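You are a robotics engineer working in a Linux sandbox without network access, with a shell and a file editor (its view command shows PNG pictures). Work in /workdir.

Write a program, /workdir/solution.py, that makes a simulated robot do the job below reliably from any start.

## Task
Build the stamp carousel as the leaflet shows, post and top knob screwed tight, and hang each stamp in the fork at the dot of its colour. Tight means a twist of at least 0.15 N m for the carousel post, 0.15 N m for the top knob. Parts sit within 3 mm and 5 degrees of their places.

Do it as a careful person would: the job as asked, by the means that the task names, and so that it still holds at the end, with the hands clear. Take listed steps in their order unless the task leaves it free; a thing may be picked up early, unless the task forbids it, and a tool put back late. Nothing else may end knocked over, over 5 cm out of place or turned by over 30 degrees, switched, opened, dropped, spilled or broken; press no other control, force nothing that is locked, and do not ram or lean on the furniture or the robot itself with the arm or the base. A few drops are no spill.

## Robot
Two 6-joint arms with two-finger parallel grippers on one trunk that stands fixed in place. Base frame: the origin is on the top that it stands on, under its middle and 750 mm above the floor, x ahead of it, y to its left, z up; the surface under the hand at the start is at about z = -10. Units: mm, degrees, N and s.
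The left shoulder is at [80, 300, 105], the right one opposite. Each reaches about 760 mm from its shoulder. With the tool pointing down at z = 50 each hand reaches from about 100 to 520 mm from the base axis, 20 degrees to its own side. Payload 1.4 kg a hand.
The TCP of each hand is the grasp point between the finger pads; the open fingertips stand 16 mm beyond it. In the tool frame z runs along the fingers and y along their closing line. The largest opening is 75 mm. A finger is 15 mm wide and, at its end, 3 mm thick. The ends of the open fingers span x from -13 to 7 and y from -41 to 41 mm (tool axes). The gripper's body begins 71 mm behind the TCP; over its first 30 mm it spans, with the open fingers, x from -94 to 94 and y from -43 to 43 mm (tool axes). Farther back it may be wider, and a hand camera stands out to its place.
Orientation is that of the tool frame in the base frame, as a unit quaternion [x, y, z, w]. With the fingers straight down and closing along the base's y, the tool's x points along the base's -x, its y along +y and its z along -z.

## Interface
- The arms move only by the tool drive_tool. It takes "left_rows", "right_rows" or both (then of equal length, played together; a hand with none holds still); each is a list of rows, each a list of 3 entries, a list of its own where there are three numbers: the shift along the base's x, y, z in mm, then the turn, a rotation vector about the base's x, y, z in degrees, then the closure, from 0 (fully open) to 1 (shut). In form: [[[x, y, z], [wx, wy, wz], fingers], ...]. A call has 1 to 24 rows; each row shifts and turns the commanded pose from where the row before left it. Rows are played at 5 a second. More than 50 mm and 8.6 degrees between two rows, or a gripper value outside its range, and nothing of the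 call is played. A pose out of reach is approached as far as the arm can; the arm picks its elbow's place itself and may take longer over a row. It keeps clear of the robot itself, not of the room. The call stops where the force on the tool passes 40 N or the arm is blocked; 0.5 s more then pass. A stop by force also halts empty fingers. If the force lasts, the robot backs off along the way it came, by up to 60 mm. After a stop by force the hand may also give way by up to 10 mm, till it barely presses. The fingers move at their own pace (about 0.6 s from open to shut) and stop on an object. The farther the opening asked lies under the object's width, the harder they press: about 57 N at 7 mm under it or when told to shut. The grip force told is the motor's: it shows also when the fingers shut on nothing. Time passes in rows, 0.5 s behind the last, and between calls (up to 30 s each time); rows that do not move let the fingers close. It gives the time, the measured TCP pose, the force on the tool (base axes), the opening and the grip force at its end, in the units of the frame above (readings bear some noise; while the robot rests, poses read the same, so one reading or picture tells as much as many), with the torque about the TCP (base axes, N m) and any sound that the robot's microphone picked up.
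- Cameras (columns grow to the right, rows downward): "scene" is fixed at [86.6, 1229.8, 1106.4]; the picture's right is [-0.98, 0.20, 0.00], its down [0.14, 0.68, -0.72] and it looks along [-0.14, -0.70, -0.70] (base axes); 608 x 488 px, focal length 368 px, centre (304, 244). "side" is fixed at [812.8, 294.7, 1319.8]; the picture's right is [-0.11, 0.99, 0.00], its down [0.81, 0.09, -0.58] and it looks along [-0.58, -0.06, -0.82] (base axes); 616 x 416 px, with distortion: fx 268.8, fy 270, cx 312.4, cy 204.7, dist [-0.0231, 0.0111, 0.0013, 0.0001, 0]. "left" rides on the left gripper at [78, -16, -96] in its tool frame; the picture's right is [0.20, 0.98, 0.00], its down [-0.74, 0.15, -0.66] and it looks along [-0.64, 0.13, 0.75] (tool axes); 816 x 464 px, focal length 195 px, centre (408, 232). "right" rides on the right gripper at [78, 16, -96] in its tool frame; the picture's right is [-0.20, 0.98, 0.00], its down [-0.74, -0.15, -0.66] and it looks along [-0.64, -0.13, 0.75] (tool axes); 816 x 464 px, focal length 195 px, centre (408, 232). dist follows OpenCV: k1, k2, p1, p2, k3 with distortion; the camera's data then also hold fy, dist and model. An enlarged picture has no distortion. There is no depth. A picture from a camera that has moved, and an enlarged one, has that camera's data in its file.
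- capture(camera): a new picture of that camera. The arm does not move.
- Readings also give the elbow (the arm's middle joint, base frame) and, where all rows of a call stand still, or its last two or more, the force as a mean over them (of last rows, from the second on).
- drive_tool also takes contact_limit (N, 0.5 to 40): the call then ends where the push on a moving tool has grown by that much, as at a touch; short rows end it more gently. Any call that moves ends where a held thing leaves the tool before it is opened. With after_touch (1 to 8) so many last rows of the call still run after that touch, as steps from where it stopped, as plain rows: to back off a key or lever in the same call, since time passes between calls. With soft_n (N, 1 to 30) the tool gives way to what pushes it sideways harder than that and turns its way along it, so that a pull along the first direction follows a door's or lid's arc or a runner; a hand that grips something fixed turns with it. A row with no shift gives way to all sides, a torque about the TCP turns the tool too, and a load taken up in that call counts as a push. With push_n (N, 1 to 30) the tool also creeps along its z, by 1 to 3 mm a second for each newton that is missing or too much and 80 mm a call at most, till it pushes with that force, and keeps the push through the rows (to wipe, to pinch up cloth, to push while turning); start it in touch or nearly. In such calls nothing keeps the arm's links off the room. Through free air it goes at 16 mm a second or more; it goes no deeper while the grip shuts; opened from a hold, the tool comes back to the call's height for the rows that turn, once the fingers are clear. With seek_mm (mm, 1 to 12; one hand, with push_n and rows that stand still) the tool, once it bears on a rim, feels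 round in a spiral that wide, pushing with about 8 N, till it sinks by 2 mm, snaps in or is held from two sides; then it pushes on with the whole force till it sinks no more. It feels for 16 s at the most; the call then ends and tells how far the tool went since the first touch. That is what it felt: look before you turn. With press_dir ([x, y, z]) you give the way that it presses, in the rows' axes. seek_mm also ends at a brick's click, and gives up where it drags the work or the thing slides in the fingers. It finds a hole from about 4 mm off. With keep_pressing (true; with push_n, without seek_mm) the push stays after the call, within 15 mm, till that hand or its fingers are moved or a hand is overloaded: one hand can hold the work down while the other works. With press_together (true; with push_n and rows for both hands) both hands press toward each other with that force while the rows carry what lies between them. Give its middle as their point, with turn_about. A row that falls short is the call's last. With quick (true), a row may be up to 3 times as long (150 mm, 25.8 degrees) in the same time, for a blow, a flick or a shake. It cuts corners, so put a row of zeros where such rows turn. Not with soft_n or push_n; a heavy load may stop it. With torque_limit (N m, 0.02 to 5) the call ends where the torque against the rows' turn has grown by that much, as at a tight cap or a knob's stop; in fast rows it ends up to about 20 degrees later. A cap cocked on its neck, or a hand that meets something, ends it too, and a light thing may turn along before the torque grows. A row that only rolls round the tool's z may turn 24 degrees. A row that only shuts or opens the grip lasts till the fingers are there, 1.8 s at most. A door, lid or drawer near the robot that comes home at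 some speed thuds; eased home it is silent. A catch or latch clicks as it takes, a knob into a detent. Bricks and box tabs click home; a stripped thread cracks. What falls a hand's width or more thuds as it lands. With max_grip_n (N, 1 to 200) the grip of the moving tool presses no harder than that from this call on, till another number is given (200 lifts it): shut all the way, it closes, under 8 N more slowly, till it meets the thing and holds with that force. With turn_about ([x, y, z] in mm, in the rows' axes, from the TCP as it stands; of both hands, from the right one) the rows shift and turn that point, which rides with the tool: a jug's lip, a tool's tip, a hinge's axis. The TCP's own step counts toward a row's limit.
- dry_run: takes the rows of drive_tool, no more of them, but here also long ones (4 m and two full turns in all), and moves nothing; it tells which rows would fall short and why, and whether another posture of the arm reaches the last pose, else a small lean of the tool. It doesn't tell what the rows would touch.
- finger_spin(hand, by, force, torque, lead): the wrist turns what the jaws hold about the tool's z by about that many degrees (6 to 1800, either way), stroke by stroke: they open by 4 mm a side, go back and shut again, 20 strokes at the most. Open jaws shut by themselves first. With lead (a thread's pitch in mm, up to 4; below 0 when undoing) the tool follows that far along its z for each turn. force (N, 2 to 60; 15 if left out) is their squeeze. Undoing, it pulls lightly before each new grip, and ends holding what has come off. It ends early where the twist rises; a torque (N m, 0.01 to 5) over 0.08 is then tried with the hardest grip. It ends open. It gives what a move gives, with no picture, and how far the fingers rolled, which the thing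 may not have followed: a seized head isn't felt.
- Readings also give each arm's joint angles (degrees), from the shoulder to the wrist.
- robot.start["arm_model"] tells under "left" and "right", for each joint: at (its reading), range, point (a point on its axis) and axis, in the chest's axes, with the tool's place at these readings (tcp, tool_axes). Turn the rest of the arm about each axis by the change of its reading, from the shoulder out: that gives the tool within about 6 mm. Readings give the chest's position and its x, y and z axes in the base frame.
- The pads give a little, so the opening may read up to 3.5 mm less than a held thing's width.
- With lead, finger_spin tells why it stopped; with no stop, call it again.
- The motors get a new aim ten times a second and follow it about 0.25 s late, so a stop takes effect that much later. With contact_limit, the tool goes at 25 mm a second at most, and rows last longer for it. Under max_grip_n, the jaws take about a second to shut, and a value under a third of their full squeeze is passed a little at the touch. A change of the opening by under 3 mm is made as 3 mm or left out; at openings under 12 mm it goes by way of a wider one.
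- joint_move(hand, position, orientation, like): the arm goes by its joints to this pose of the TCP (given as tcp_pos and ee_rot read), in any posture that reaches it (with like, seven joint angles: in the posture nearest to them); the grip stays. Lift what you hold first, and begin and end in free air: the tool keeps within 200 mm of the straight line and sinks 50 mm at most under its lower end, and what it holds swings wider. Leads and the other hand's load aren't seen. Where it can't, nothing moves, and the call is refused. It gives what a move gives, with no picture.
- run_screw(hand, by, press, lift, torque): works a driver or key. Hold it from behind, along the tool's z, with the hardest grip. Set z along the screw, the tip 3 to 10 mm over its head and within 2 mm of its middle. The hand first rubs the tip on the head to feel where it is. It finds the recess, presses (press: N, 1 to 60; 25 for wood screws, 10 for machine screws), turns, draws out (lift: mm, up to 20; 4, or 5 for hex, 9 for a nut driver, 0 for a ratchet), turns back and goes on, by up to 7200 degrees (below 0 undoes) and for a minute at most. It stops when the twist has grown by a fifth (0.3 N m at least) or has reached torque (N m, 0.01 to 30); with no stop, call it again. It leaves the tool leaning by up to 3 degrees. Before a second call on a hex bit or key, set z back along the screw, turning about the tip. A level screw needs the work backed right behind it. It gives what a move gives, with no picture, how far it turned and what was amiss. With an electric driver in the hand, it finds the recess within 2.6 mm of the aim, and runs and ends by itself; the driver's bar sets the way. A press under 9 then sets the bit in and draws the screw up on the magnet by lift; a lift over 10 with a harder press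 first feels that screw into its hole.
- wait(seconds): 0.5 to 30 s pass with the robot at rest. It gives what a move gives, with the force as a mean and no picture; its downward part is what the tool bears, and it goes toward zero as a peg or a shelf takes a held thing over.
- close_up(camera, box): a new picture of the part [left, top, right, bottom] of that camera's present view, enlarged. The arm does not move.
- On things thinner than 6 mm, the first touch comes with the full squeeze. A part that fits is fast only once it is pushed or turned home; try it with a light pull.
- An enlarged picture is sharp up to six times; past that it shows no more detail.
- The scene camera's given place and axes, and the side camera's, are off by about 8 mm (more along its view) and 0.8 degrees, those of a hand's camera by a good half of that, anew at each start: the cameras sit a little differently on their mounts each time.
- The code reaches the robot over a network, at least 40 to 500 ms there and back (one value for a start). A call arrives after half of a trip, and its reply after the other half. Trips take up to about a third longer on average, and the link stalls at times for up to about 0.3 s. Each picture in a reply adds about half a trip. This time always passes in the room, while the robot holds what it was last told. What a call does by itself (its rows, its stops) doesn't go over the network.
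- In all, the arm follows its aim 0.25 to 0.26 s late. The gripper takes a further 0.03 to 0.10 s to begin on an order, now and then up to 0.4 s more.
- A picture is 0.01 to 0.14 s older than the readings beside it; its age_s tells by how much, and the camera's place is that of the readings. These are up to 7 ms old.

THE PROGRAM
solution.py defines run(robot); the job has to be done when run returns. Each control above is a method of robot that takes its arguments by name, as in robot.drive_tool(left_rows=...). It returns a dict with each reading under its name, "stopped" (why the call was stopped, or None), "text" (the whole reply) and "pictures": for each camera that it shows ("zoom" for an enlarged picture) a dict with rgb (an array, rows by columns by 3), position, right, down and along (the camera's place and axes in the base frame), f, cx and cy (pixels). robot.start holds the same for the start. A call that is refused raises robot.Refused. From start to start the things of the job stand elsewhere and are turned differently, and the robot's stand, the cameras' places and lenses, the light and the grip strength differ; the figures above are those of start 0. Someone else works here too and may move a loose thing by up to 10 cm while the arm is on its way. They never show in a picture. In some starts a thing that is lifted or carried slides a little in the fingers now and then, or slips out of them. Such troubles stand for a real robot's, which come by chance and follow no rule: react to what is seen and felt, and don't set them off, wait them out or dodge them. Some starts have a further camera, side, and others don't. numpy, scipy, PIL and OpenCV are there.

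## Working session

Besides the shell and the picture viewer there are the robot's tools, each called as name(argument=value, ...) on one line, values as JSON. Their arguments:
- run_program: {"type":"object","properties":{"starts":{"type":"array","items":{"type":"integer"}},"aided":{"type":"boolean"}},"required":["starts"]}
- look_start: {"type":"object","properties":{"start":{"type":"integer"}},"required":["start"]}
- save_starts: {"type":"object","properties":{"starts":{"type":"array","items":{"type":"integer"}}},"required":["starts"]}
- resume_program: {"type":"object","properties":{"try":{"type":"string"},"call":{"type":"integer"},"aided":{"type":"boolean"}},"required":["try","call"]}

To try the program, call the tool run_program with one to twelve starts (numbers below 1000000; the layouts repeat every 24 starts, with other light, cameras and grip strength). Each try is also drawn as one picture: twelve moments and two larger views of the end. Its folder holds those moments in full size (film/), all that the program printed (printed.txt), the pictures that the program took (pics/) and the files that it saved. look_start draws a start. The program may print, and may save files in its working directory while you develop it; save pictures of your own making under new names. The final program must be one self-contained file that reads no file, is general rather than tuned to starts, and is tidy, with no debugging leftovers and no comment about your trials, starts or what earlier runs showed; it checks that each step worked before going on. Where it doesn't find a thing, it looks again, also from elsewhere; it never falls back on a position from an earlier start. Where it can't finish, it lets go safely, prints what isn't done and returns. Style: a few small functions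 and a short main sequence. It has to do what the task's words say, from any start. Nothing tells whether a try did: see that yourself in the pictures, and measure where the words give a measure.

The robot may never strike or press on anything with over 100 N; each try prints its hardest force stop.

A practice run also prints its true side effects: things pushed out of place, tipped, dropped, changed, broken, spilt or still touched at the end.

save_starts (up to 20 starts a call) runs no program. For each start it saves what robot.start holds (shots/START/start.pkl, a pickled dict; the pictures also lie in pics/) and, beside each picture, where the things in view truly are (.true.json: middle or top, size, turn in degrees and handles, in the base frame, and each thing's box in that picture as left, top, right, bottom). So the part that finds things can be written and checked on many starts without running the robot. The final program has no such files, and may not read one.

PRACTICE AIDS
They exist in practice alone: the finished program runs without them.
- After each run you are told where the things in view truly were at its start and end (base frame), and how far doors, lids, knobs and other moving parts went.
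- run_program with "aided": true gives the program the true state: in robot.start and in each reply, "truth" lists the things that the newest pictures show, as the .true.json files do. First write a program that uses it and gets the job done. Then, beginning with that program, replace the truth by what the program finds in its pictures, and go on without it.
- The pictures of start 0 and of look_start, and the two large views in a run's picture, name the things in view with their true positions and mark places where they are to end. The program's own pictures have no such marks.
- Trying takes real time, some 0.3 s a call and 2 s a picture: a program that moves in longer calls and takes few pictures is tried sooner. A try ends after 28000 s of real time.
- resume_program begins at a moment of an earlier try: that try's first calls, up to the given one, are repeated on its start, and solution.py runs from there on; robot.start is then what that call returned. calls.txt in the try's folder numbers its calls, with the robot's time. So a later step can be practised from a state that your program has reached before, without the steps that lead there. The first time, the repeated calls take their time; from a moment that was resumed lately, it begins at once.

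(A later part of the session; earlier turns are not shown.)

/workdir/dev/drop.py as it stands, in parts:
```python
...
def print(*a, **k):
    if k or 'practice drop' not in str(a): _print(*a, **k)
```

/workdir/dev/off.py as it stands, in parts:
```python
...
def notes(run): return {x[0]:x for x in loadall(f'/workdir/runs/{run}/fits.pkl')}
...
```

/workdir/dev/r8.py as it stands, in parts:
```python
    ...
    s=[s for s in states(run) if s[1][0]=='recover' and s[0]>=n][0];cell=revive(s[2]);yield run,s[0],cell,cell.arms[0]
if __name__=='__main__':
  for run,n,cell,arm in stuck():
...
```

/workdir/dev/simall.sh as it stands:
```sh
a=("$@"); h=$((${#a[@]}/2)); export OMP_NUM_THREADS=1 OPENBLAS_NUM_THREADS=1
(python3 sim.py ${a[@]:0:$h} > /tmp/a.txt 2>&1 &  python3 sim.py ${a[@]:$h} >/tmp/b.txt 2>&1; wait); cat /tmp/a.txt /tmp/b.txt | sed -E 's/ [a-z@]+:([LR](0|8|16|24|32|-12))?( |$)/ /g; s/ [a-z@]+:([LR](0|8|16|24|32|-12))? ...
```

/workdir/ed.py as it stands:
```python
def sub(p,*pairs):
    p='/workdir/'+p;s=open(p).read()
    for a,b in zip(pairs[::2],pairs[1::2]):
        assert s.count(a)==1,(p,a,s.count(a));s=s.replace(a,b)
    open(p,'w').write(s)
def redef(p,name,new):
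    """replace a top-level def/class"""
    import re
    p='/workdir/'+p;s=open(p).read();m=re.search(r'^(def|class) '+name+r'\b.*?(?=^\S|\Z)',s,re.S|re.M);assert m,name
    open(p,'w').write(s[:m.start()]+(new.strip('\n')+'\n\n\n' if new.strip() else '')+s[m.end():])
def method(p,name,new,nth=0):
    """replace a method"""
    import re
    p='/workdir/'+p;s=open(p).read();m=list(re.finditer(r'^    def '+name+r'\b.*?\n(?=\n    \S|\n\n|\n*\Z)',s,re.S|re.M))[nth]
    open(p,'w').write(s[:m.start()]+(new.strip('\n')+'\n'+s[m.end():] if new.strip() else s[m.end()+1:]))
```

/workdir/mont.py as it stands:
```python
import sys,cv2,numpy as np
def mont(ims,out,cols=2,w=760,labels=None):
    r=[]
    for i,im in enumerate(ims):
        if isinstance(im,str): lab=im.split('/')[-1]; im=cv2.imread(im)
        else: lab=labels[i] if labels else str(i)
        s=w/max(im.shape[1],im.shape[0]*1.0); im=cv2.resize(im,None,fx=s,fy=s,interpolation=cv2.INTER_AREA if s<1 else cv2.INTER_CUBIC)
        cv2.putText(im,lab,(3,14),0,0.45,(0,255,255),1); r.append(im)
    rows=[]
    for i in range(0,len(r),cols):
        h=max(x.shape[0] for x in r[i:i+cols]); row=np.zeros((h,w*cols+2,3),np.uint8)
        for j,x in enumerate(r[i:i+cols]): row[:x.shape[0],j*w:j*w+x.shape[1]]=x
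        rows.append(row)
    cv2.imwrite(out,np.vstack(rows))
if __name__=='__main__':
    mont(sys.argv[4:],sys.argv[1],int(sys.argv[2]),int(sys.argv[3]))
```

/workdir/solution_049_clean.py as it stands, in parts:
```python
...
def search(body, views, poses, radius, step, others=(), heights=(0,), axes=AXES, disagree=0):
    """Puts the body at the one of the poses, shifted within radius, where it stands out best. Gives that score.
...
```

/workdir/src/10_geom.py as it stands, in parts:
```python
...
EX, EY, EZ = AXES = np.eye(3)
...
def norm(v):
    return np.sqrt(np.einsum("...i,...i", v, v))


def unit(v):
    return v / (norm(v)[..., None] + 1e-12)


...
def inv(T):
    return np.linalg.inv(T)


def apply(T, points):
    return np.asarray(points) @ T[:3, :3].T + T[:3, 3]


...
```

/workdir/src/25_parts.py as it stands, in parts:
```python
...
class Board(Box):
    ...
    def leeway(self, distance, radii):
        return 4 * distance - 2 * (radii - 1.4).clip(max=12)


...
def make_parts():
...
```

```bash
cd /workdir; head -20 dev/off.py; mv src src_new; cp -r src_bak51 src; cd dev; bash simall.sh 0 2 11 19 22 29 35 47 | grep -v tightened; cd ..; rm -r src; mv src_new src
```

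```text
import sys,glob,pickle,os,json,time
sys.path.insert(0,'/workdir');sys.path.insert(0,'/workdir/dev')
for f in sorted(glob.glob('/workdir/src/*.py')): exec(compile(open(f).read(),f,'exec'))
from mont import mont
def wrap(angle): return (angle + 180) % 360 - 180
np.set_printoptions(precision=2,suppress=True,linewidth=220)
def oldlog(n): return pickle.load(open(sorted(glob.glob(f'/workdir/runs/{n}*'))[-1]+'/log.pkl','rb'))
class Fake:
    def __init__(s,l):
        n=l['cam'];s.l=l;s.start={n+'_tcp_pos':l['p'],n+'_ee_rot':Rotation.from_matrix(l['R']).as_quat(),n+'_finger_gap':l['gap']}
    def capture(s,camera): return {'pictures':{camera:s.l}}
def oldview(l): return View(Arm(Fake(l),l['cam'],{}))
def draw(v,bodies=(),others=(),mask=True,im=None,col=(0,255,0)):
    im=(255*(v.image[:,:,::-1]/255)**.75).astype(np.uint8).copy() if im is None else im
    if mask: im[cv2.morphologyEx(v.free,cv2.MORPH_GRADIENT,np.ones((2,2),np.uint8))>0]=(255,0,255)
    for b in bodies:
        for u in v.project(v.edges(b,[*bodies,*others])[0]): cv2.circle(im,tuple((u*16).astype(int)),14,col,-1,cv2.LINE_AA,4)
    return im
def records(run):
    d=sorted(glob.glob(f'/workdir/runs/{run}'))[-1];R=[]
0  pos:(bluL0)(posL105)L55L0 kno:L16L0 yel:(blaL8)L8 gre:(greL-90)L55 12s
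2  pos:(posL-70)R62R24 spa:(spaL-12)R24 kno:R48R24 yel:(whiR8)R8 whi:(whiR0)R24 pur:(purR70)R48 17s
11  pos:(posL-90)L-55L8 kno:L16L24 gre:(bluL8)L16 6s
19  pos:R16R0 kno:R48R0 yel:(bluR8)R0 ora:(oraR-70)(oraR-40)R8 10s
22  pos:(blaL8)L32L24 kno:L16L24 gre:(bluL8)(greL-55)L8 8s
29  pos:(bluR8)(blaR8)R16R0 kno:R32R0 yel:(whiR8)(yelR-12)R8 15s
35  pos:(posL-90)L-55L8 kno:L16L24 gre:(bluL8)L16 6s
47  pos:(blaR8)L24R8 spa:(spaL-25)R24 kno:R16R16 ora:(oraR80)R48 9s
```

```bash
cd /workdir; cat > /tmp/e.py <<'EOF'
from ed import *
sub('src/25_parts.py','''        return 4 * distance - 2 * (radii - 1.4).clip(max=12)
''','''        return np.maximum(4 * distance - 2 * (radii - 1.4).clip(max=12), distance)
''')
EOF
PYTHONPATH=/workdir python3 /tmp/e.py; cd dev; bash simall.sh 0 2 11 19 22 29 35 47 | grep -v tightened; cat r9.py
```

```text
0  pos:(bluL0)(posL105)L-55L0 kno:L16L0 yel:(blaL8)L8 gre:(greL-90)L55 11s
2  pos:(posL-70)R62R24 spa:(spaL-12)R24 kno:R48R24 yel:(whiR8)R8 whi:(whiR0)R24 pur:(purR70)R48 18s
11  pos:(posL-90)L-55L8 kno:L16L24 gre:(bluL8)L16 6s
19  pos:R16R0 kno:R48R0 yel:(bluR8)R0 ora:(oraR-70)(oraR48)R8 10s
22  pos:(blaL8)L32L24 kno:L16L24 gre:(bluL8)(greL-55)L8 11s
29  pos:(bluR8)(blaR8)R16R0 kno:R32R0 yel:(whiR8)(yelR-12)R8 15s
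35  pos:(posL-90)L-55L8 kno:L16L24 gre:(bluL8)L16 6s
47  pos:(blaR8)L24R8 spa:(spaL-40)R24 kno:R16R16 ora:(oraR80)R48 9s
from off import *
import re
def blocked(run,m):
    L=[l for l in open(f'/workdir/runs/{run}/log.txt') if l[0]=='[' and int(l[1:].split()[0])<m]
    g=[l for l in L if ' grasp ' in l and 'cost' in l][-1].split();n=int(g[0][1:]);tilt,turn=int(g[6]),int(g[7])
    k=int(re.search(r'#(\d+)',[l for l in L if re.search(r'#\d+ refit ',l)][-1])[1]);N=notes(run)[k];name,T1=N[1][0];T0=N[6]
    s=[s for s in states(run) if s[1][0]=='recover' and s[0]>=m][0]
    cell=revive(s[2]);p=cell.parts[name];arm=cell.arms[g[5]=='right']
    print(run,m,name,tilt,turn,'sunk',[round(float(-b.room(apply(T,p.outline)).min()),1) for T in(T0,T1) for b in cell.boards+[cell.desk]])
    for w,tool in(('planned',T0@grasp(p,tilt,turn)),('goal',T1@grasp(p,tilt,turn)),('stopped',arm.tool)):
        q=arm.solve(tool);c,r=arm_balls(arm,q,p.width+16);o=[]
        for b in cell.bodies()+cell.pegs:
            e=b.room(c)-r
            if e.min()<10:o.append((getattr(b,'name',type(b).__name__)+'*'*(b is cell.desk),round(float(e.min()),1),apply(inv(tool),c[e.argmin()]).round().tolist()))
        print('  ',w,tool[:3,3].round(),q.round(),'y',tool[:3,1].round(2),'z',tool[:3,2].round(2),o)
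for a in sys.argv[1:]:blocked(a.split(':')[0],int(a.split(':')[1]))
```

```bash
cd /workdir; cat lg2.sh; ./lg2.sh 051_start345 1680 1730 200
```

```text
#!/bin/bash
# lg2.sh RUN a b [width]
awk -F'[][ ]' -v a=$2 -v b=$3 '$2>=a && $2<=b' /workdir/runs/$1/log.txt | grep -v ' #[0-9]* examine\|seat \|find_parts\|TEXT' | grep -v "${5:-NOTHING}" | sed -E "s/^\[([0-9]+) [^]]*\]/\1/; s/([0-9])\.([] ])/\1\2/g; s/ +/ /g; s/\[ /[/g; s/ \]/]/g; s/', '/,/g" | cut -c1-${4:-170}
1681 #403 refit white stamp 0.57 at [404.9 63.6 -2.1] lean 1.3 moved [-0.1 -1.4 -2.1 -0.6 -1.1 0] err [-1 0 -2] y0 t0
1681 #404 refit white stamp 0.55 at [405.7 63.3 -2.3] lean 0.3 moved [0.7 -0.2 -0.2 -0.2 -0.3 -1] err [1 0 -2] y-1 t0
1681 grasp fetch left 40 300 cost 19
1683 #405 refit white stamp 0.62 at [406 64.3 -1.5] lean 1.2 moved [0.3 0.9 0.8 0.7 -0.8 1.3] err [0 1 -2] y0 t0
1683 #406 refit white stamp 0.60 at [406.4 64.2 -2.1] lean 0.4 moved [0.5 -0.1 -0.6 0.2 -0.4 -0.8] err [1 1 -2] y-0 t0
1684 rock settle [378.9 64.5 85.5] [-0.7 0.5 -1.2 -0 0 -0.2] [-0 2 -1] 39.1
1686 rock settle [398.5 63.4 63.7] [-0.5 -0.6 -0.1 0 -0 0] [1 -0 -1] 39.1
1689 #407 measure_load white stamp 0.58 at [406.5 65.1 26.9] lean 0.9 moved [0.4 0.2 0.4 -0.1 -0.7 -0.1] err [1 2 -1] y-0 t0
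1692 rock settle [405.9 149.1 116.2] [0.6 0.2 -1.2 0.2 0.1 0.1] [0 1 -1] 21.2
1693 #408 refit_stack wheel 0.65 at [371.8 237.1 81.1] lean 1.6 moved [-0.2 -1 0.2 0.3 0.2 -0.3] err [-1 -0 1] y0 t2
1694 #409 measure_load white stamp 0.60 at [409.3 144.3 52] lean 1.5 moved [-1.5 1.8 1.3 0.1 0.1 -0] err [-1 -0 -1] y-1 t1
1695 rock settle [406.2 146.7 116.7] [-0.3 0 0.9 -0.2 -0.3 -0] [2 1 0] 21.2
1696 #410 refit_stack wheel 0.69 at [371.9 237.5 80.9] lean 1.7 moved [0.1 0.5 -0.2 -0.2 -0 -0] err [-1 0 1] y0 t2
1697 #411 measure_load white stamp 0.58 at [412.9 139.9 51] lean 2.1 moved [2.6 -2.6 -1.5 -0.4 -0.6 0] err [1 -1 -2] y0 t1
1698 rock settle [404 148.3 117.7] [-0.3 -0.1 0.2 -0 0.1 -0.1] [-0 1 -2] 21.2
1699 #412 refit_stack wheel 0.65 at [372.1 237.8 80.9] lean 1.6 moved [0.3 0.2 0 0.1 -0 0.1] err [-1 1 1] y0 t2
1700 #413 measure_load white stamp 0.49 at [413.5 140.3 49.7] lean 2.5 moved [3.6 -2.3 -2.3 1.5 1.8 -0.1] err [6 -4 -4] y0 t2
1702 rock settle [387.6 180.2 119.9] [1.3 -1.7 3.5 -0.6 -0.3 -0.3] [1 -1 0] 21.2
1703 rock settle [386.9 179.9 116] [0.6 -2.1 -0.4 -0.3 -0.4 -0.2] [2 0 -1] 21.2
1704 rock settle [387.5 180.4 117.9] [1.1 -1.5 1.5 -0.5 -0.2 -0.3] [2 -0 -1] 21.2
1705 rock settle [386.6 180 116.9] [0.3 -2 0.5 -0.4 -0.2 -0.3] [-1 1 -1] 21.2
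1706 #414 refit_stack wheel 0.55 at [371.7 239.3 80.5] lean 0.6 moved [-0.5 1.5 -0.4 1.6 0 -4.2] err [-1 1 1] y0 t0
1708 rock settle [386.1 180.1 115.4] [0.8 -3.1 1 -0.7 -0.3 0] [-1 -0 -3] 21.2
1709 rock settle [386.2 180.3 115.7] [0.8 -2.9 1.3 -0.7 -0.3 -0.7] [0 0 -1] 21.2
1710 rock settle [386.1 180.8 115.9] [0.7 -2.4 1.5 -0.5 -0.2 -0.3] [1 -2 -0] 21.2
1711 rock settle [385.6 180.6 115.9] [0.2 -2.6 1.5 -0.5 -0.2 -0.3] [2 -1 0] 21.2
1712 rock settle [386 180.9 116] [0.6 -2.3 1.6 -0.6 -0.2 -0.5] [4 -2 2] 21.2
1713 #415 refit_stack wheel 0.59 at [372.3 241.1 80.9] lean 0.5 moved [0.6 1.8 0.4 0.2 -0.2 -1.4] err [-1 3 1] y1 t0
1714 rock settle [385.2 181.3 115.8] [0.6 -3.9 1.1 -0.9 -0.3 -0.7] [1 -2 -1] 21.2
1715 rock settle [385.9 181.5 116] [1.3 -3.7 1.3 -0.8 -0.2 -0.5] [3 -1 -0] 21.2
1716 rock settle [384.6 181.6 116.2] [-0 -3.5 1.5 -1 -0.1 -0.6] [-2 -2 -2] 21.2
1717 rock settle [384.6 181.5 116.3] [-0 -3.7 1.6 -0.7 -0.2 -0.7] [0 -2 -2] 21.2
1718 rock settle [384.6 181.5 116.5] [-0 -3.6 1.8 -0.7 -0.1 -0.4] [-0 -3 -1] 21.2
1719 rock settle [386.2 181.9 116.4] [1.6 -3.3 1.7 -0.6 -0.5 -0.3] [1 -2 -1] 21.2
1720 rock settle [386.5 182.1 116.3] [1.8 -3 1.6 -0.5 -0.8 -0.2] [2 -4 -1] 21.2
1721 #416 refit_stack wheel 0.57 at [372.2 241.9 80.7] lean 0.6 moved [-0.1 0.8 -0.2 0.2 -0 1.1] err [-1 3 1] y1 t0
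1723 rock settle [390.7 183.7 113.4] [5.6 -4.6 6.6 -1 -1.9 -0.3] [4 -4 2] 21.2
1724 rock settle [390.5 183.9 113.2] [5.4 -4.4 6.4 -1 -1.7 -0.6] [2 -3 -0] 21.2
1725 rock settle [390.7 184.1 112.5] [5.5 -4.2 5.7 -0.9 -1.5 -0.5] [4 -4 2] 21.2
1725 TROUBLE the hand is blocked ['build,attempt,install,hang,steer,hover,settle']
1725 BEGIN recover white stamp
```

```bash
cd /workdir; cat v.sh; ./v.sh 2 700 051_start345 407 409 411 413
```

```text
#!/bin/bash
# v.sh cols width RUN k k k [RUN k k ...]
c=$1; w=$2; shift 2; f=()
for a in "$@"; do if [[ $a == *start* ]]; then r=$a; else f+=(/workdir/runs/$r/fits/$(printf %03d $a)[ab]_*); fi; done
python3 /workdir/mont.py /tmp/m.png $c $w "${f[@]}"
```

View /tmp/m.png

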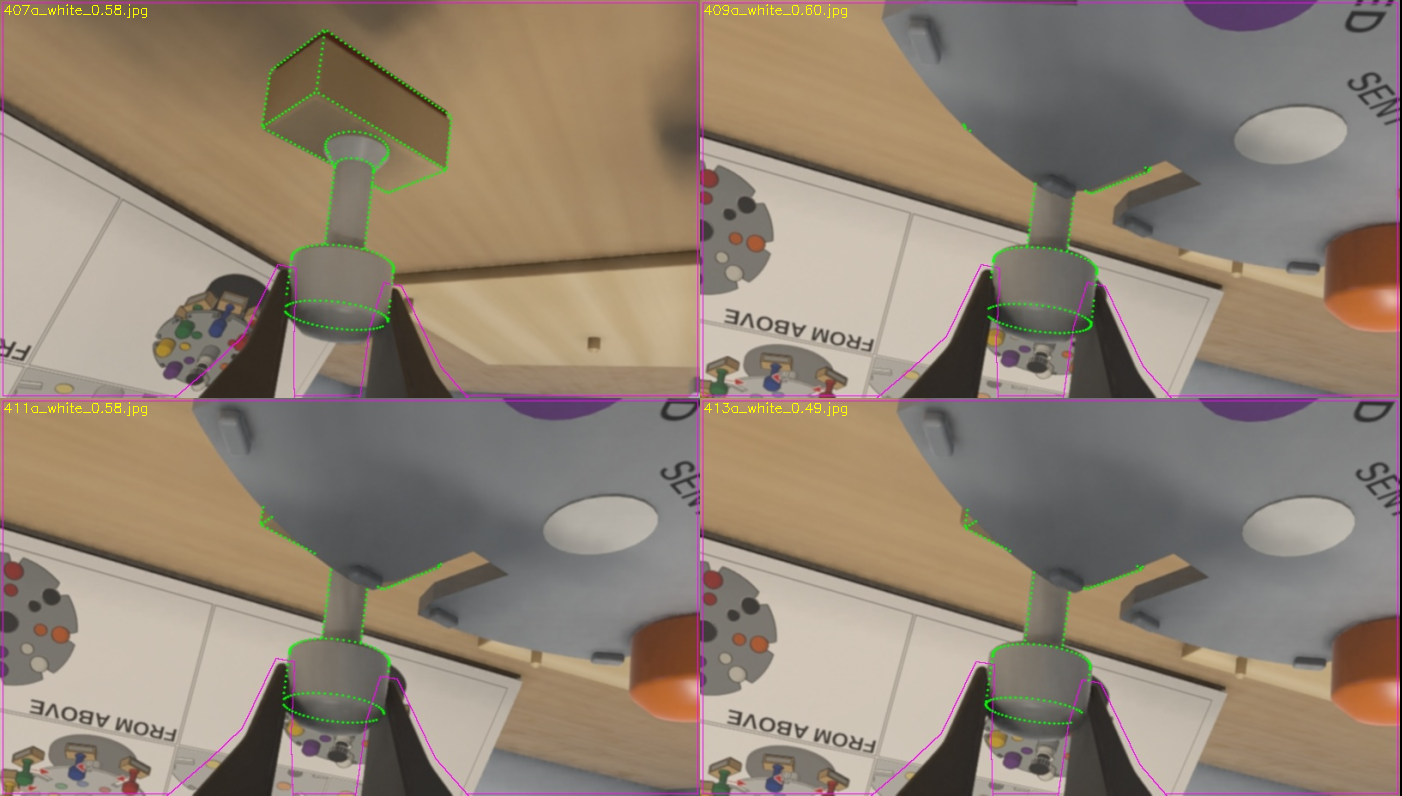

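```bash
cd /workdir/dev; sed -n 20,80p off.py; cat q7.py; cat aid.py; ls ../runs | grep -c .; du -sh ../runs; df -h . | tail -1
```

```text
    d=sorted(glob.glob(f'/workdir/runs/{run}'))[-1];R=[]
    with open(d+'/rec.pkl','rb') as f:
        while 1:
            try:R.append(pickle.load(f))
            except EOFError:break
    files=[f for f in sorted(glob.glob(d+'/pics/*.png'),key=lambda f:int(os.path.basename(f).split('_')[0]))]
    shots=[p for n,name,kw,r in R[1:] for p in r['pictures'].values()]
    for p,f in zip(shots,files[len(files)-len(shots):]):p['file']=f
    for k,p in R[0][3]['pictures'].items():p['file']=d+f'/pics/000_{k}.png'
    return R
def withrgb(r): return dict(r,pictures={k:dict(p,rgb=cv2.imread(p['file'])[:,:,::-1].copy()) for k,p in r['pictures'].items()})
def tp(r,n):return pose(r[n+'_tcp_pos'],Rotation.from_quat(r[n+'_ee_rot']).as_rotvec(degrees=True))
def cp(p):return pose(p['position'],Rotation.from_matrix(np.array([p['right'],p['down'],p['along']]).T).as_rotvec(degrees=True))
def truths(R):
    T={}
    for n,name,kw,r in R:
        for t in r.get('truth') or []:
            if 'centre' in t and t['centre'][2]>-50:T.setdefault(t['name'],t)
    return T
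class Stills:
    """serves the recorded pictures of one standstill"""
    def __init__(s,R): s.start=withrgb(R[0][3])
    def capture(s,camera): return withrgb(s.now[0][1])
    def close_up(s,camera,box): return withrgb(min([x for x in s.now if 'box' in x[0]],key=lambda x:abs(np.array(x[0]['box'])-box).sum())[1]) if len(s.now)>1 else {'pictures':{'zoom':s.capture(camera)['pictures'][camera]}}
def refine_shape(make,p0,sigma,items,reaches=(2,1.5,1,.7,.5,.5,.4)):
    """items: [views, T, spread, others]"""
    p=np.array(p0,float);sigma=np.array(sigma,float)
    for mm in reaches:
        H=np.diag(1/sigma**2);g=H@(p0-p);sh=[]
        for it in items:
            views,T,spread,others=it;b=make(p);b.T=T;sh.append(fit([b],views,spread,others,reach=max(mm,.5))[0]);T=it[1]=b.T;rows=[]
            for v in views:
                step=max(6/v.scale(T[:3,3]),norm(b.bounds[1]-b.bounds[0])/150)*1.0137;eye=apply(inv(T),v.eye)
                P,A=joined(b.edges(eye,step));ok=v.shows(apply(T,P),[b,*others]);Pw=apply(T,P)[ok];Aw=A[ok]@T[:3,:3].T
                px=np.clip(mm*v.scale(T[:3,3]),2,30);off,clear,J=v.match(Pw,Aw,T[:3,3],px);uv,nn=v.trace(Pw,Aw);K=[]
                for i in range(len(p)):
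                    P2=joined(make(p+1e-4*np.eye(len(p))[i]).edges(eye,step))[0]
                    K.append(((v.project(apply(T,P2)[ok])-uv)*nn).sum(1)*1e4 if len(P2)==len(P) else 0*off)
                w=np.sqrt(clear/(px/4)**2/(1+(off/(px/4))**2)/6);rows.append(w[:,None]*np.c_[J,np.array(K).T,off])
            M=np.vstack(rows);M=M.T@M;M[:6,:6]+=np.diag(1/np.square(spread,dtype=float));S=M[6:,6:]-M[6:,:6]@np.linalg.solve(M[:6,:6],M[:6,6:])
            H+=S[:-1,:-1];g+=S[:-1,-1]
        p+=np.linalg.solve(H,g)*1.3
    print('shape',p,'+-',np.sqrt(np.diag(inv(H))),'share',np.mean(sh).round(2),len(sh));return p
def loadall(f):
    R=[]
    with open(f,'rb') as g:
        while 1:
            try:R.append(pickle.load(g))
            except EOFError:return R
class FixedArm:
    def __init__(s,pic,T,tool,gap):s.robot=s;s.name='x';s.balance=1;s.pic=pic;s.motors=s.play=None;s.gap=gap;s.camera=inv(tool)@T;s.t=tool
    def capture(s,camera):return {'pictures':{'x':s.pic}}
    def tool_at(s,*a):return s.t
_RC={}
def view_of(run,n,T,tool,gap):
    if run not in _RC:_RC[run]={x[0]:x[3] for x in records(run)}
    return View(FixedArm(list(withrgb(_RC[run][n])['pictures'].values())[0],T,tool,gap))
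def fits_of(runs,name,minshare=0):
    for run in runs:
        for k,bodies,views,share,others in loadall(sorted(glob.glob(f'/workdir/runs/{run}'))[-1]+'/fits.pkl'):
            for n,T in bodies:
"""true moves of loose things between calls"""
from off import *
run,a,b=sys.argv[1],int(sys.argv[2]),int(sys.argv[3]);last={}
for n,name,kw,r in records(run):
    for t in r.get('truth') or []:
        if 'centre' not in t:continue
        k=t['name'];c=np.array(t['centre'])
        if k in last and a<=n and last[k][0]<=b and norm(c-last[k][1])>4 and (len(sys.argv)<5 or sys.argv[4] not in k):print(last[k][0],n,k,last[k][1],last[k][2],'>',c,t.get('tilt'))
        last[k]=n,c,t.get('tilt')
    if n==a:print({k.split()[0]:v[1].astype(int).tolist() for k,v in last.items() if k.endswith('stamp')})

NAMES = {'foot': 'carousel foot', 'post': 'carousel post', 'collar': 'brass collar', 'wheel': 'stamp wheel', 'spacer': 'nylon spacer', 'knob': 'top knob'}
def true_of(name):
    return _R.truth.get(NAMES.get(name)) or next((t for n, t in _R.truth.items() if n.endswith('stamp') and name.endswith('stamp') and n.split()[0] == name.split()[0]), None)
def tr(*names):
    return ' '.join(f"{n}:{t['centre']} y{t['yaw']} t{t['tilt']}" for n in names if (t := true_of(n)))
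def true_pose(n):
    t = true_of(n); return _S['G'] @ turned(EZ, t['yaw'] - 90 * (n == 'wheel'), (*t['centre'][:2], t['foot_top_z'][0]))
_S = dict(G=None, k=0, quiet=0, tried=[], votes=[])
def gauge(cell):
    f, w = true_of('foot'), true_of('wheel')
    if f and w and _S['G'] is None:
        a = wrap(bearing(cell.wheel.T[:3, 3] - cell.foot.T[:3, 3]) - bearing(np.subtract(w['centre'], f['centre'])))
        _S['G'] = turned(EZ, a, cell.foot.T[:3, 3]) @ pose(-np.array([*f['centre'][:2], f['foot_top_z'][0]]))
def around(name):
    def deco(g):
        f = globals()[name]; globals()[name] = lambda *a, **k: g(f, *a, **k)
    return deco
def _by(n=2): return [x.name for x in _tb.extract_stack() if x.name[0] not in '_<'][-n:]
def _err(b, T=None):
    b = getattr(b, 'first', b); T = b.T if T is None else T
    t = _S['G'] is not None and hasattr(b, 'name') and true_of(b.name)
    return f"err {(apply(T, b.height / 2 * EZ) - apply(_S['G'], t['centre'])).round()} y{wrap(bearing(T[:3, 0]) - bearing(true_pose(b.name)[:3, 0])) * (type(b) != Part):.0f} t{t['tilt']}" if t else ''
def _note(what, share, before, body, views, others=()):
    before = body.T if before is None else before
    _S['k'] += 1; k = _S['k']; ps = list(getattr(body, 'places', [body])); n = getattr(ps[0], 'name', 'box'); _os.makedirs('fits', exist_ok=True)
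    log(f'#{k}', what, n, f'{share:.2f}', 'at', body.T[:3, 3].round(1), f'lean {lean(body.T):.1f}', 'moved', twist_between(before, body.T).round(1), _err(body))
    for i, v in enumerate(views[-2:]): cv2.imwrite(f'fits/{k:03d}{"ab"[i]}_{n.split()[0]}_{share:.2f}.jpg', draw(v, [body], others))
    with open('fits.pkl', 'ab') as f: _pk.dump((k, [(getattr(b, 'name', 'box'), b.T) for b in ps], [(v.n, v.T, v.tool, v.gap) for v in views], share, [(b.name, b.T) for b in others if hasattr(b, 'name')], what, before, [v.arm.balance for v in views]), f)
@around('fit')
def _f(f, body, views, spread, others=(), *a, **k):
    before = body.T; r = f(body, views, spread, others, *a, **k)
    if not _S['quiet']: _note(_by(1)[0], r[0], before, body, views, others)
    return r
@around('track')
def _f(f, body, view, stages, spread, others=(), *a, **k):
    before = body.T; _S['quiet'] += 1
    try: r = f(body, view, stages, spread, others, *a, **k)
    finally: _S['quiet'] -= 1
    if not _S['quiet']: _note(_by(1)[0], r, before, body, [view], others)
    return r
@around('try_pose')
def _f(f, part, views, guess, others):
    _S['quiet'] += 1
    try: r = f(part, views, guess, others)
    finally: _S['quiet'] -= 1
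    _S['tried'].append((_R.n, r, views)); return r
@around('label_vote')
def _f(f, *a):
    r = f(*a); _S['votes'].append(round(float(r), 2)); return r
@around('examine')
def _f(f, cell, part, place):
    _S['tried'], _S['votes'] = [], []; r = f(cell, part, place); T = r[1] if r[0] > .95 else None; t = _S['G'] is not None and true_of(part.name)
    log('examine', part.name, place.round(), 'off', t and norm((place - apply(_S['G'], t['centre']))[:2]).round(), 'FOUND ' + _err(part, T) + f' lean {lean(T):.0f}' if T is not None else 'no', 'votes', _S['votes'])
    for n in sorted({x[0] for x in _S['tried']}):
        L = sorted([x for x in _S['tried'] if x[0] == n], key=lambda x: -x[1][0]); ghost = copy.copy(part)
        log('  tried', ' '.join(f'{x[1][0]:.2f}/{lean(x[1][1]):.0f}' for x in L[:7]))
        for v, ghost.T in zip(L[0][2], L[0][1][2]): _note('examine', L[0][1][0], ghost.T, ghost, [v])
    return r
@around('look_round')
def _f(f, cell, arm):
    r = f(cell, arm); gauge(cell); _S['cell'] = cell; log('calib', arm.name, arm.calibration.round(2).tolist()); return r
def _state(cell, what):
    robots = [a.robot for a in cell.arms]
    for a in cell.arms: a.robot = None
    def plain(o):
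        if isinstance(o, (Body, Arm, Cell)): return ('obj', type(o).__name__, id(o), {k: plain(v) for k, v in vars(o).items()})
        if isinstance(o, list): return [plain(x) for x in o]
        if isinstance(o, dict): return {k: plain(v) for k, v in o.items()}
        return o
    with open('states.pkl', 'ab') as f: _pk.dump((_R.n, what, plain(cell), _S['G']), f)
    for a, r in zip(cell.arms, robots): a.robot = r
def revive(s, robot, made=None):
    made = {} if made is None else made
    if isinstance(s, tuple) and len(s) == 4 and isinstance(s[0], str) and s[0] == 'obj':
        if s[2] not in made:
            o = made[s[2]] = object.__new__(globals()[s[1]]); vars(o).update(revive(s[3], robot, made))
            if s[1] == 'Arm': o.robot = robot
        return made[s[2]]
    if isinstance(s, list): return [revive(x, robot, made) for x in s]
    if isinstance(s, dict): return {k: revive(v, robot, made) for k, v in s.items()}
    return s
@around('find_parts')
def _f(f, cell, views):
    _state(cell, ('find_parts', [(v.n, v.T, v.tool, v.gap, v.arm.balance) for v in views])); log('find_parts', len(views), [n for n, p in cell.parts.items() if p.T is None]); return f(cell, views)
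@around('cheapest')
def _f(f, cell, *o):
    r = f(cell, *o); log('grasp', _by(1)[0], r[1].name, r[2], r[3], f'cost {min(c.min() for c, _ in o):.0f}'); return r
@around('check_seat')
def _f(f, cell, arm, part):
    r = f(cell, arm, part); log('seat', part.name, part.mounted, r, f"score {_S['last']:.2f}"); return r
@around('search')
def _f(f, *a, **k):
    r = _S['last'] = f(*a, **k); return r
for _n in ('install', 'recover'):
    @around(_n)
    def _f(f, cell, part, _n=_n):
        _state(cell, (_n, part.name)); log('BEGIN', _n, part.name); r = f(cell, part); log('DONE', _n, tr(part.name)); return r
_vi = View.__init__
def _vinit(s, *a, **k): _vi(s, *a, **k); s.n = _R.n
View.__init__ = _vinit
_ro = Arm.rock
def _rock(s, goal): _ro(s, goal); log('rock', _by(1)[0], s.tool[:3, 3].round(1), twist_between(goal, s.tool).round(1), np.round(_R.last[s.name + '_wrist_force']), s.gap)
Arm.rock = _rock
def _trouble(s, *a): Exception.__init__(s, *a); log('TROUBLE', *a, _by(7))
Trouble.__init__ = _trouble
_dr = Arm.drive
def _drive(s, aims, *a, **k):
    m0, a0 = s.motors, s.aim; r = _dr(s, aims, *a, **k)
    with open('drives.pkl', 'ab') as f: _pk.dump(dict(n=_R.n, arm=s.name, m0=m0, a0=a0, m=s.motors, a=s.aim, k=len(aims), load=s.load and s.load.name, by=_by(4), tool=s.tool, gap=s.gap, F=_R.last[s.name + '_wrist_force'], T=_R.last[s.name + '_wrist_torque']), f)
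    return r
Arm.drive = _drive
215
24G	../runs
/dev/vda        252G   26G   56G  32% /
```

```bash
cd /workdir/dev; sed -n 80,140p off.py; grep -l "measure_load" *.py; cat q5.py; cat q6.py 2>/dev/null | head -40
```

```text
            for n,T in bodies:
                if n.endswith(name) and share>=minshare:
                    P=make_parts();O=[]
                    for m,U in others+bodies:
                        if m in P and m!=n:P[m].T=U;O.append(P[m])
                    yield run,k,[view_of(run,*v) for v in views[-2:]],T,O
def crop(v,b,im,m=1.25):
    u=v.project(apply(b.T,grid(*b.bounds.T)));c=(u.min(0)+u.max(0))/2;h=int(np.ptp(u,axis=0).max()/2*m)
    return cv2.getRectSubPix(im,(2*h,2*h),tuple(map(float,c)))
def replay_survey(run):
    """calibrated whole views of a recorded survey (cached)"""
    cache=f'/workdir/runs/{run}/survey.pkl';R=records(run);rob=Stills(R);cell=Cell(rob);P=cell.parts
    if not os.path.exists(cache):
        stands=[];out=[]
        for n,name,kw,r in R[1:]:
            if name=='capture':stands.append([])
            if r['pictures'] and stands:stands[-1].append((kw,r,n))
        for arm in cell.arms:
            n=arm.name;M=inv(tp(R[0][3],n))@cp(R[0][3]['pictures'][n]);fing=None;S=[];VV=[]
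            for st in [s for s in stands if s[0][0]['camera']==n][:9]:
                st=[x for x in st if x[2]<st[0][2]+4]+[(R[st[0][2]-1][2],R[st[0][2]-1][3],0)]*(R[st[0][2]-1][1]=='close_up')
                rob.now=st;m=joints(inv(arm.nominal_mount)@cp(list(st[-1][1]['pictures'].values())[0])@inv(M));arm.play=np.clip(m-arm.motors,-1,1);arm.motors=m
                if fing is None:fing=sight_fingers(arm);calibrate(arm,fing,[],[])
                v=View(arm);VV.append(v);v.n=st[0][2]
                S+=filter(None,[sight_landmark(arm,v,b,sp) for b,sp in((P['wheel'],spot_wheel),(P['foot'],spot_foot))])
                v.state=(joints(inv(arm.nominal_mount)@cp(st[0][1]['pictures'][n])@inv(M)),arm.play)
                calibrate(arm,fing,S,[b for b in(P['wheel'],P['foot']) if b.T is not None and n=='left'])
            for v in VV:v.locate();out.append((v.n,v.T,v.tool,v.gap))
            print(run,n,[(s.body.name[0],twist_between(s.body.T,arm.tool_at(*s.state)@arm.camera@s.seen)[2].round(1)) for s in S])
        pickle.dump((out,P['wheel'].T,P['foot'].T),open(cache,'wb'))
    out,P['wheel'].T,P['foot'].T=pickle.load(open(cache,'rb'));T=truths(R);f,w=T['carousel foot'],T['stamp wheel']
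    a=wrap(bearing(P['wheel'].T[:3,3]-P['foot'].T[:3,3])-bearing(np.subtract(w['centre'],f['centre'])))
    G=turned(EZ,a,P['foot'].T[:3,3])@pose(-np.array([*f['centre'][:2],f['foot_top_z'][0]]))
    for t in T.values():t['at']=apply(G,t['centre']);t['turn']=t['yaw']+a
    views=[view_of(run,*v) for v in out]
    for v,o in zip(views,out):v.arm.name=list(_RC[run][o[0]]['pictures'])[0]
    for arm in cell.arms:
        V=[v for v in views if v.arm.name==arm.name]
        if V:arm.balance=130/np.ma.median(colours_at(V,apply(P['wheel'].T,circle(4*EZ,56,9)[0])),(0,1)).filled(130)
        for v in V:v.image*=arm.balance
    _RC.clear();return cell,views,T
def zooms(run,name):
    D=pickle.load(open(f'/workdir/runs/{run}/out.pkl','rb'));V=[]
    for n,arm,v in D['views']:
        if n==name:V.append(view_of(run,*v));V[-1].image*=D['balance'][arm];V[-1].arm.name=arm
    t=D['truth'].get(name)
    if t:
        t['at']=apply(D['G'],t['centre']);t['T']=D['G']@turned(EZ,t['yaw'],(*t['centre'][:2],t['foot_top_z'][0]))
    return V,t
def revive(s, robot=None, made=None):
    made = {} if made is None else made
    if isinstance(s, tuple) and len(s) == 4 and isinstance(s[0], str) and s[0] == 'obj':
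        if s[2] not in made:
            o = made[s[2]] = object.__new__(globals()[s[1]]); vars(o).update(revive(s[3], robot, made))
            if s[1] == 'Arm': o.robot = robot
            if getattr(o,'name','') in make_parts():
                keep={k:vars(o)[k] for k in('T','in_hand','mounted') if k in vars(o)};o.__dict__=dict(vars(make_parts()[o.name]),**keep)
        return made[s[2]]
    if isinstance(s, list): return [revive(x, robot, made) for x in s]
    if isinstance(s, dict): return {k: revive(v, robot, made) for k, v in s.items()}
    return s
lb1.py
lb2.py
lb3.py
m1.py
m4.py
p5.py
r6.py
r7.py
sim.py
from off import *
R=records(sys.argv[1]);a,b=int(sys.argv[2]),int(sys.argv[3])
for n,name,kw,r in R:
    if a<=n<=b and 'left_tcp_pos' in r:
        h='right' if 'right_rows' in kw or kw.get('hand')=='right' else 'left'
        print(n,name,h,len(kw.get(h+'_rows',[])),joints(inv(pose((60,300 if h=='left' else -300,105)))@tp(r,h)).round(),np.round(r[h+'_tcp_pos']),np.round(r[h+'_wrist_force']),r[h+'_finger_gap'],r['stopped'] and r['stopped'][:40])
"""path of a call and the model's nearest things"""
from off import *
run,n=sys.argv[1],int(sys.argv[2]);R={x[0]:x for x in records(run)};st=[s for s in states(run) if s[0]<n and s[1][0]!='find_parts'][-1];cell=revive(st[2])
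_,name,kw,r=R[n];h='right' if 'right_rows' in kw else 'left';arm=cell.arms[h=='right'];prev=[R[k][3] for k in range(n) if h+'_tcp_pos' in R[k][3]][-1]
print(r['text'][:900] if len(sys.argv)>3 else '');T=tp(prev,h)
def near(q):
    c,rad=arm_balls(arm,q,r[h+'_finger_gap']);out=[]
    for i,b in enumerate(cell.bodies()+[berthed(cell.other(arm),0)]):
        d=b.room(c)-rad;out.append((round(d.min()),getattr(b,'name',type(b).__name__)+str(i),int(d.argmin())))
    return sorted(out)[:3]
for k,row in enumerate(kw[h+'_rows']):
    T=nudged(T,np.r_[row[0],row[1]]);q=joints(inv(arm.nominal_mount)@T);print(k+1,T[:3,3].round(),q.round(),near(q+arm.error(q,0)))
q=arm.reading(r);print('end',r[h+'_tcp_pos'],q.round(),r[h+'_wrist_force'],r[h+'_elbow'],near(q+arm.error(q,0)))
```

```bash
cd /workdir/dev; sed -n 140,160p off.py; cat r6.py; cat r7.py
```

```text
    return s
def states(run): return loadall(f'/workdir/runs/{run}/states.pkl')
def notes(run): return {x[0]:x for x in loadall(f'/workdir/runs/{run}/fits.pkl')}
def note_view(run,x):
    v=view_of(run,*x[2][-1]);v.image*=x[7][-1];v.n=x[2][-1][0];return v
import glob,re,numpy as np
A=[]
for f in sorted(glob.glob('/workdir/runs/0[345]*/log.txt')):
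    prev=None
    for l in open(f):
        m=re.search(r'#(\d+) measure_load (\w+) stamp ([\d.]+) .*moved \[(.*?)\] err .* y(-?\d+)',l)
        if m:
            e=int(m[5]);mv=float(m[4].split()[5])
            if prev is not None and hang:A.append((f.split('/')[-2],int(m[1]),float(m[3]),mv,e))
            prev=e
        if 'grasp ' in l:prev=None;hang='fetch' in l
a=np.array([x[2:] for x in A]);a=a[abs(a[:,2])<90];print(len(a),'after sd',a[:,2].std(),'before sd',(a[:,2]-a[:,1]).std())
for x in A:
    if abs(x[3])>2.9:print(*x)
from off import *
import re
H=[];last=[]
for f in sorted(glob.glob('/workdir/runs/0[45]*/fits.pkl')):
    run=f.split('/')[-2];N=notes(run);L=open(f.replace('fits.pkl','log.txt')).read()
    E={int(m[1]):int(m[2]) for m in re.finditer(r'#(\d+) measure_load \w+ stamp .* y(-?\d+)',L)}
    for k,e in E.items():
        x=N[k];w=Wheel();w.T=dict(x[4]).get('wheel')
        if w.T is None or abs(e)>90:continue
        h=w.hides(apply(x[6],grid(range(-18,19,6),(-8,0,8),(5,17))),x[2][-1][1][:3,3]).mean();H.append((h,e,twist_between(x[6],x[1][0][1])[5]))
        if (run,k) in(('050_start355',439),('050_start355',441),('048_start342',162)):print(run,k,h)
    D=loadall(f.replace('fits','drives')) if os.path.exists(f.replace('fits','drives')) else []
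    for b in D:
        if b['by'][-3:]==['hang','release','grip']:
            x=[x for x in N.values() if x[2][-1][0]<b['n']][-1];last.append(abs(twist_between(x[6],x[1][0][1])[5]))
H=np.array(H)
for a,b in((0,.01),(.01,.25),(.25,.45),(.45,.7),(.7,1.1)):
    m=(H[:,0]>=a)&(H[:,0]<b);print(a,b,m.sum(),'err sd',H[m,1].std().round(2),'max',abs(H[m,1]).max(),'moved sd',H[m,2].std().round(2))
print(len(last),np.sort(last)[::-1][:16])
```

```bash
cd /workdir/dev; cat > s2.py <<'EOF'
from off import *
import re
def seqs(pat='0[345]*'):
  for f in sorted(glob.glob(f'/workdir/runs/{pat}/fits.pkl')):
    run=f.split('/')[-2]
    if run<'034':continue
    N=notes(run);cur=[]
    for l in open(f.replace('fits.pkl','log.txt')):
        m=re.search(r'#(\d+) measure_load .* err \[(.*?)\]',l)
        if m:cur.append((N[int(m[1])],np.array(m[2].split(),float)))
        if ' grasp ' in l or 'TROUBLE' in l:
            if cur:yield run,cur
            cur=[]
if __name__=='__main__':
  J=[]
  for run,cur in seqs():
    for (a,ea),(b,eb) in zip(cur,cur[1:]):
        if b[3]<.3 or norm(eb)>25:continue
        name=b[1][0][0];p=make_parts()[name].pinch*EZ
        d=apply(inv(b[2][-1][2])@b[1][0][1],p)-apply(inv(a[2][-1][2])@a[1][0][1],p)
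        ray=unit(apply(inv(b[2][-1][2]),apply(b[1][0][1],p))-apply(inv(b[2][-1][2]),b[2][-1][1][:3,3]))
        J.append((d@ray,norm(d-ray*(d@ray))))
        if abs(d@ray)>2.5:print(run,b[0],name,round(a[3],2),round(b[3],2),'along',(d@ray).round(1),'across',J[-1][1].round(1),ea,eb)
  J=np.array(J);print(len(J),J.std(0),np.percentile(abs(J),[50,90,99],axis=0))
EOF
python3 s2.py
```

```text
034_start31 129 red stamp 0.45 0.68 along -5.1 across 0.5 [ 4. -1. -5.] [ 1. -1. -2.]
034_start36 81 spacer 0.62 0.6 along 4.1 across 0.2 [2. 0. 0.] [ 5.  1. -2.]
034_start36 83 spacer 0.6 0.87 along -7.8 across 0.1 [ 5.  1. -2.] [-1.  2.  2.]
034_start37 190 white stamp 0.56 0.67 along -3.9 across 3.2 [6. 9. 2.] [ 2.  2. -4.]
034_start42 153 orange stamp 0.64 0.52 along 3.0 across 0.5 [-0.  2. -0.] [ 2.  1. -3.]
034_start43 289 orange stamp 0.64 0.56 along -8.9 across 0.6 [-1.  3. -4.] [-2.  2.  0.]
034_start47 168 orange stamp 0.64 0.54 along -7.5 across 0.1 [-3.  1. -4.] [-1.  3. -0.]
034_start52 184 white stamp 0.44 0.66 along -7.6 across 0.7 [ 1.  2. -8.] [-0. -1. -1.]
036_start229 167 white stamp 0.59 0.65 along -5.3 across 0.3 [-0. -0. -3.] [-1.  1. -0.]
036_start230 46 post 0.37 0.72 along -8.2 across 5.3 [ 9. -1. -1.] [1. 2. 0.]
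036_start235 185 orange stamp 0.62 0.58 along -3.0 across 0.2 [-2.  3. -2.] [ 1. -1. -2.]
036_start236 169 purple stamp 0.59 0.59 along -3.2 across 1.6 [-1.  2. -1.] [-1. -0.  1.]
036_start237 66 blue stamp 0.42 0.66 along -3.3 across 0.2 [ 4. -0. -3.] [ 2.  1. -1.]
036_start238 50 post 0.38 0.76 along 5.0 across 6.8 [-3. -2. 10.] [-1. -1.  3.]
043_start317 125 blue stamp 0.38 0.54 along -3.2 across 0.4 [-1. -3. -4.] [-1.  4. -2.]
043_start325 160 white stamp 0.67 0.46 along 3.3 across 0.7 [4. 4. 3.] [ 1. -0. -6.]
043_start327 78 spacer 0.59 0.88 along -2.6 across 0.2 [ 3.  1. -0.] [-2. -0.  2.]
043_start329 44 post 0.42 0.59 along -4.4 across 0.7 [ 3. -1.  1.] [0. 1. 4.]
048_start332 177 purple stamp 0.67 0.54 along -4.3 across 0.3 [-1. -0. -2.] [ 1. -2. -2.]
048_start334 153 green stamp 0.63 0.66 along -4.8 across 0.4 [ 1.  4. -3.] [ 0.  1. -1.]
048_start343 86 spacer 0.87 0.52 along 5.5 across 0.3 [ 1. -1.  1.] [ 1. -5. -1.]
048_start343 88 spacer 0.52 0.85 along -5.3 across 0.3 [ 1. -5. -1.] [-1.  0.  1.]
048_start351 58 post 0.36 0.64 along -3.5 across 0.8 [ 1. -6.  1.] [-0.  1.  1.]
050_start353 45 post 0.45 0.71 along -8.9 across 1.0 [ 8. -6.  1.] [ 0. -1.  1.]
050_start353 199 black stamp 0.63 0.6 along 2.9 across 0.4 [-0. -1. -0.] [ 2. -4. -3.]
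050_start354 197 green stamp 0.72 0.59 along -4.7 across 0.4 [ 3.  1. -4.] [-2. -1. -2.]
050_start354 488 purple stamp 0.56 0.56 along -5.2 across 0.1 [ 3.  2. -4.] [-2. -0. -1.]
050_start355 138 spacer 0.56 0.81 along -5.3 across 0.4 [ 5.  5. -3.] [0. 3. 1.]
050_start355 165 knob 0.46 0.57 along -3.6 across 0.5 [-1.  6.  2.] [-1.  1.  2.]
050_start356 219 red stamp 0.56 0.58 along -3.6 across 1.7 [-3.  0. -3.] [ 3. -2.  1.]
050_start356 223 red stamp 0.59 0.64 along -5.4 across 0.3 [ 3. -2. -4.] [ 2.  0. -2.]
050_start356 304 orange stamp 0.47 0.69 along -2.6 across 0.5 [ 7. -5.  2.] [-2. -1. -3.]
050_start357 200 green stamp 0.62 0.5 along 5.3 across 0.6 [-1. -0.  0.] [ 5.  3. -2.]
050_start357 287 blue stamp 0.64 0.42 along 6.5 across 0.6 [3. 4. 1.] [ -0.  -1. -10.]
050_start357 359 red stamp 0.63 0.53 along 7.5 across 0.8 [-1. -4.  2.] [  1.   1. -10.]
050_start357 391 black stamp 0.5 0.47 along 5.8 across 0.7 [ 0. -0. -1.] [ 4. -3. -2.]
050_start357 453 orange stamp 0.66 0.55 along -7.7 across 0.5 [-2. -2. -3.] [-0.  1. -2.]
050_start357 469 white stamp 0.54 0.5 along 3.8 across 0.4 [ 0. -1. -0.] [ 1. -4. -1.]
050_start357 509 purple stamp 0.6 0.66 along -4.4 across 0.2 [ 2.  1. -2.] [ 1.  0. -1.]
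050_start358 178 green stamp 0.68 0.61 along 4.1 across 1.7 [-1. -1. -2.] [ 2.  1. -8.]
050_start358 182 green stamp 0.64 0.63 along -4.7 across 0.1 [ 1. -3. -3.] [ 2. -0. -1.]
050_start359 256 orange stamp 0.66 0.54 along -8.5 across 0.4 [-1.  1. -2.] [-0.  0. -2.]
050_start359 306 white stamp 0.47 0.63 along -3.6 across 0.2 [-3.  1.  1.] [-1. -0.  1.]
050_start360 290 red stamp 0.49 0.63 along -6.4 across 0.8 [-0. -4. -3.] [ 0. -3. -1.]
050_start361 158 wheel 0.87 0.87 along 3.3 across 3.9 [-2.  1.  2.] [-1.  1.  1.]
050_start363 153 yellow stamp 0.51 0.61 along -4.6 across 0.1 [-2. -1. -2.] [-2. -1. -2.]
050_start363 348 red stamp 0.6 0.36 along 7.7 across 0.7 [3. 1. 3.] [  3.   1. -12.]
050_start363 434 orange stamp 0.62 0.63 along -4.3 across 0.1 [ 1.  3. -4.] [ 0.  2. -0.]
050_start363 441 orange stamp 0.56 0.57 along 3.9 across 0.6 [-2.  1.  0.] [ 2. -1. -3.]
050_start363 443 orange stamp 0.57 0.48 along -4.7 across 1.1 [ 2. -1. -3.] [-1.  1. -1.]
050_start363 522 purple stamp 0.54 0.56 along -3.4 across 0.4 [-3. -3. -2.] [-1. -0. -2.]
051_start341 214 yellow stamp 0.32 0.59 along -2.7 across 0.3 [-2.  5.  2.] [-3. -2. -3.]
051_start341 267 red stamp 0.62 0.64 along 7.6 across 2.0 [-4.  1. -3.] [ -4.   2. -10.]
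051_start341 316 orange stamp 0.62 0.53 along -5.3 across 0.3 [-6.  0. -5.] [-2.  1. -1.]
051_start342 242 red stamp 0.6 0.54 along -8.1 across 0.5 [-4.  2. -1.] [-1.  1.  1.]
051_start342 268 orange stamp 0.53 0.65 along -2.5 across 0.2 [ 3.  4. -2.] [ 0.  2. -1.]
051_start343 120 spacer 0.87 0.56 along 4.0 across 0.3 [ 1. -1.  1.] [ 2.  3. -0.]
051_start343 122 spacer 0.56 0.89 along -4.6 across 0.3 [ 2.  3. -0.] [-1.  1.  2.]
051_start343 242 blue stamp 0.59 0.53 along 2.7 across 5.5 [ 1. -1. -1.] [ 1.  1. -2.]
051_start343 398 white stamp 0.55 0.63 along -5.8 across 0.4 [ 1. -2. -4.] [-1. -0. -1.]
051_start344 72 post 0.69 0.56 along 5.9 across 0.4 [ 0. -1.  2.] [ 3.  5. -1.]
051_start344 101 post 0.47 0.73 along -6.0 across 0.5 [ 4.  6. -1.] [-1.  1. -0.]
051_start344 314 black stamp 0.66 0.56 along -2.9 across 1.1 [ 2.  1. -1.] [2. 0. 1.]
051_start345 402 white stamp 0.62 0.62 along -5.1 across 0.4 [ 2.  0. -2.] [-0.  1. -2.]
051_start345 411 white stamp 0.6 0.58 along 3.0 across 0.7 [-1. -0. -1.] [ 1. -1. -2.]
051_start345 413 white stamp 0.58 0.49 along 7.0 across 0.4 [ 1. -1. -2.] [ 6. -4. -4.]
051_start347 157 knob 0.82 0.61 along 3.5 across 0.5 [-1. -1.  3.] [ 1.  2. -1.]
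051_start347 225 blue stamp 0.57 0.67 along -2.5 across 0.3 [ 0. -4. -1.] [ 1.  0. -1.]
051_start347 255 red stamp 0.61 0.54 along 2.6 across 0.3 [-1. -2.  1.] [ 3. -3. -2.]
051_start348 261 orange stamp 0.54 0.55 along 2.9 across 0.3 [ 0. -1. -2.] [ 2. -3. -2.]
051_start349 158 knob 0.39 0.65 along -3.4 across 0.8 [ 2.  2. -1.] [-3.  1.  1.]
051_start349 240 white stamp 0.62 0.54 along 7.3 across 0.8 [-5.  1. -1.] [-0.  5. -8.]
051_start349 244 white stamp 0.56 0.66 along -5.2 across 0.2 [-1. -1. -3.] [-2.  1. -0.]
051_start351 79 post 0.47 0.67 along -3.7 across 1.1 [ 6. -7.  2.] [0. 3. 0.]
051_start351 198 yellow stamp 0.46 0.62 along -6.2 across 0.7 [ 2. -2. -5.] [-1.  0. -0.]
051_start362 152 spacer 0.88 0.54 along 4.6 across 0.4 [-2. -1.  2.] [ 2. -4.  0.]
051_start362 301 blue stamp 0.6 0.64 along -6.7 across 1.2 [-4. -5. -8.] [ 5.  4. -0.]
051_start362 363 orange stamp 0.53 0.54 along 2.6 across 0.2 [ 0. -2.  2.] [ 1. -3. -0.]
051_start362 411 purple stamp 0.61 0.6 along 3.2 across 1.3 [-7.  2.  5.] [-0.  3.  1.]
051_start362 415 purple stamp 0.69 0.63 along -3.7 across 0.3 [-1.  2. -2.] [0. 0. 1.]
051_start364 180 yellow stamp 0.53 0.52 along 4.2 across 1.0 [-0. -0.  1.] [ 2.  4. -1.]
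1337 [1.39 0.39] [[0.26 0.05]
 [1.67 0.32]
 [6.87 1.66]]
```

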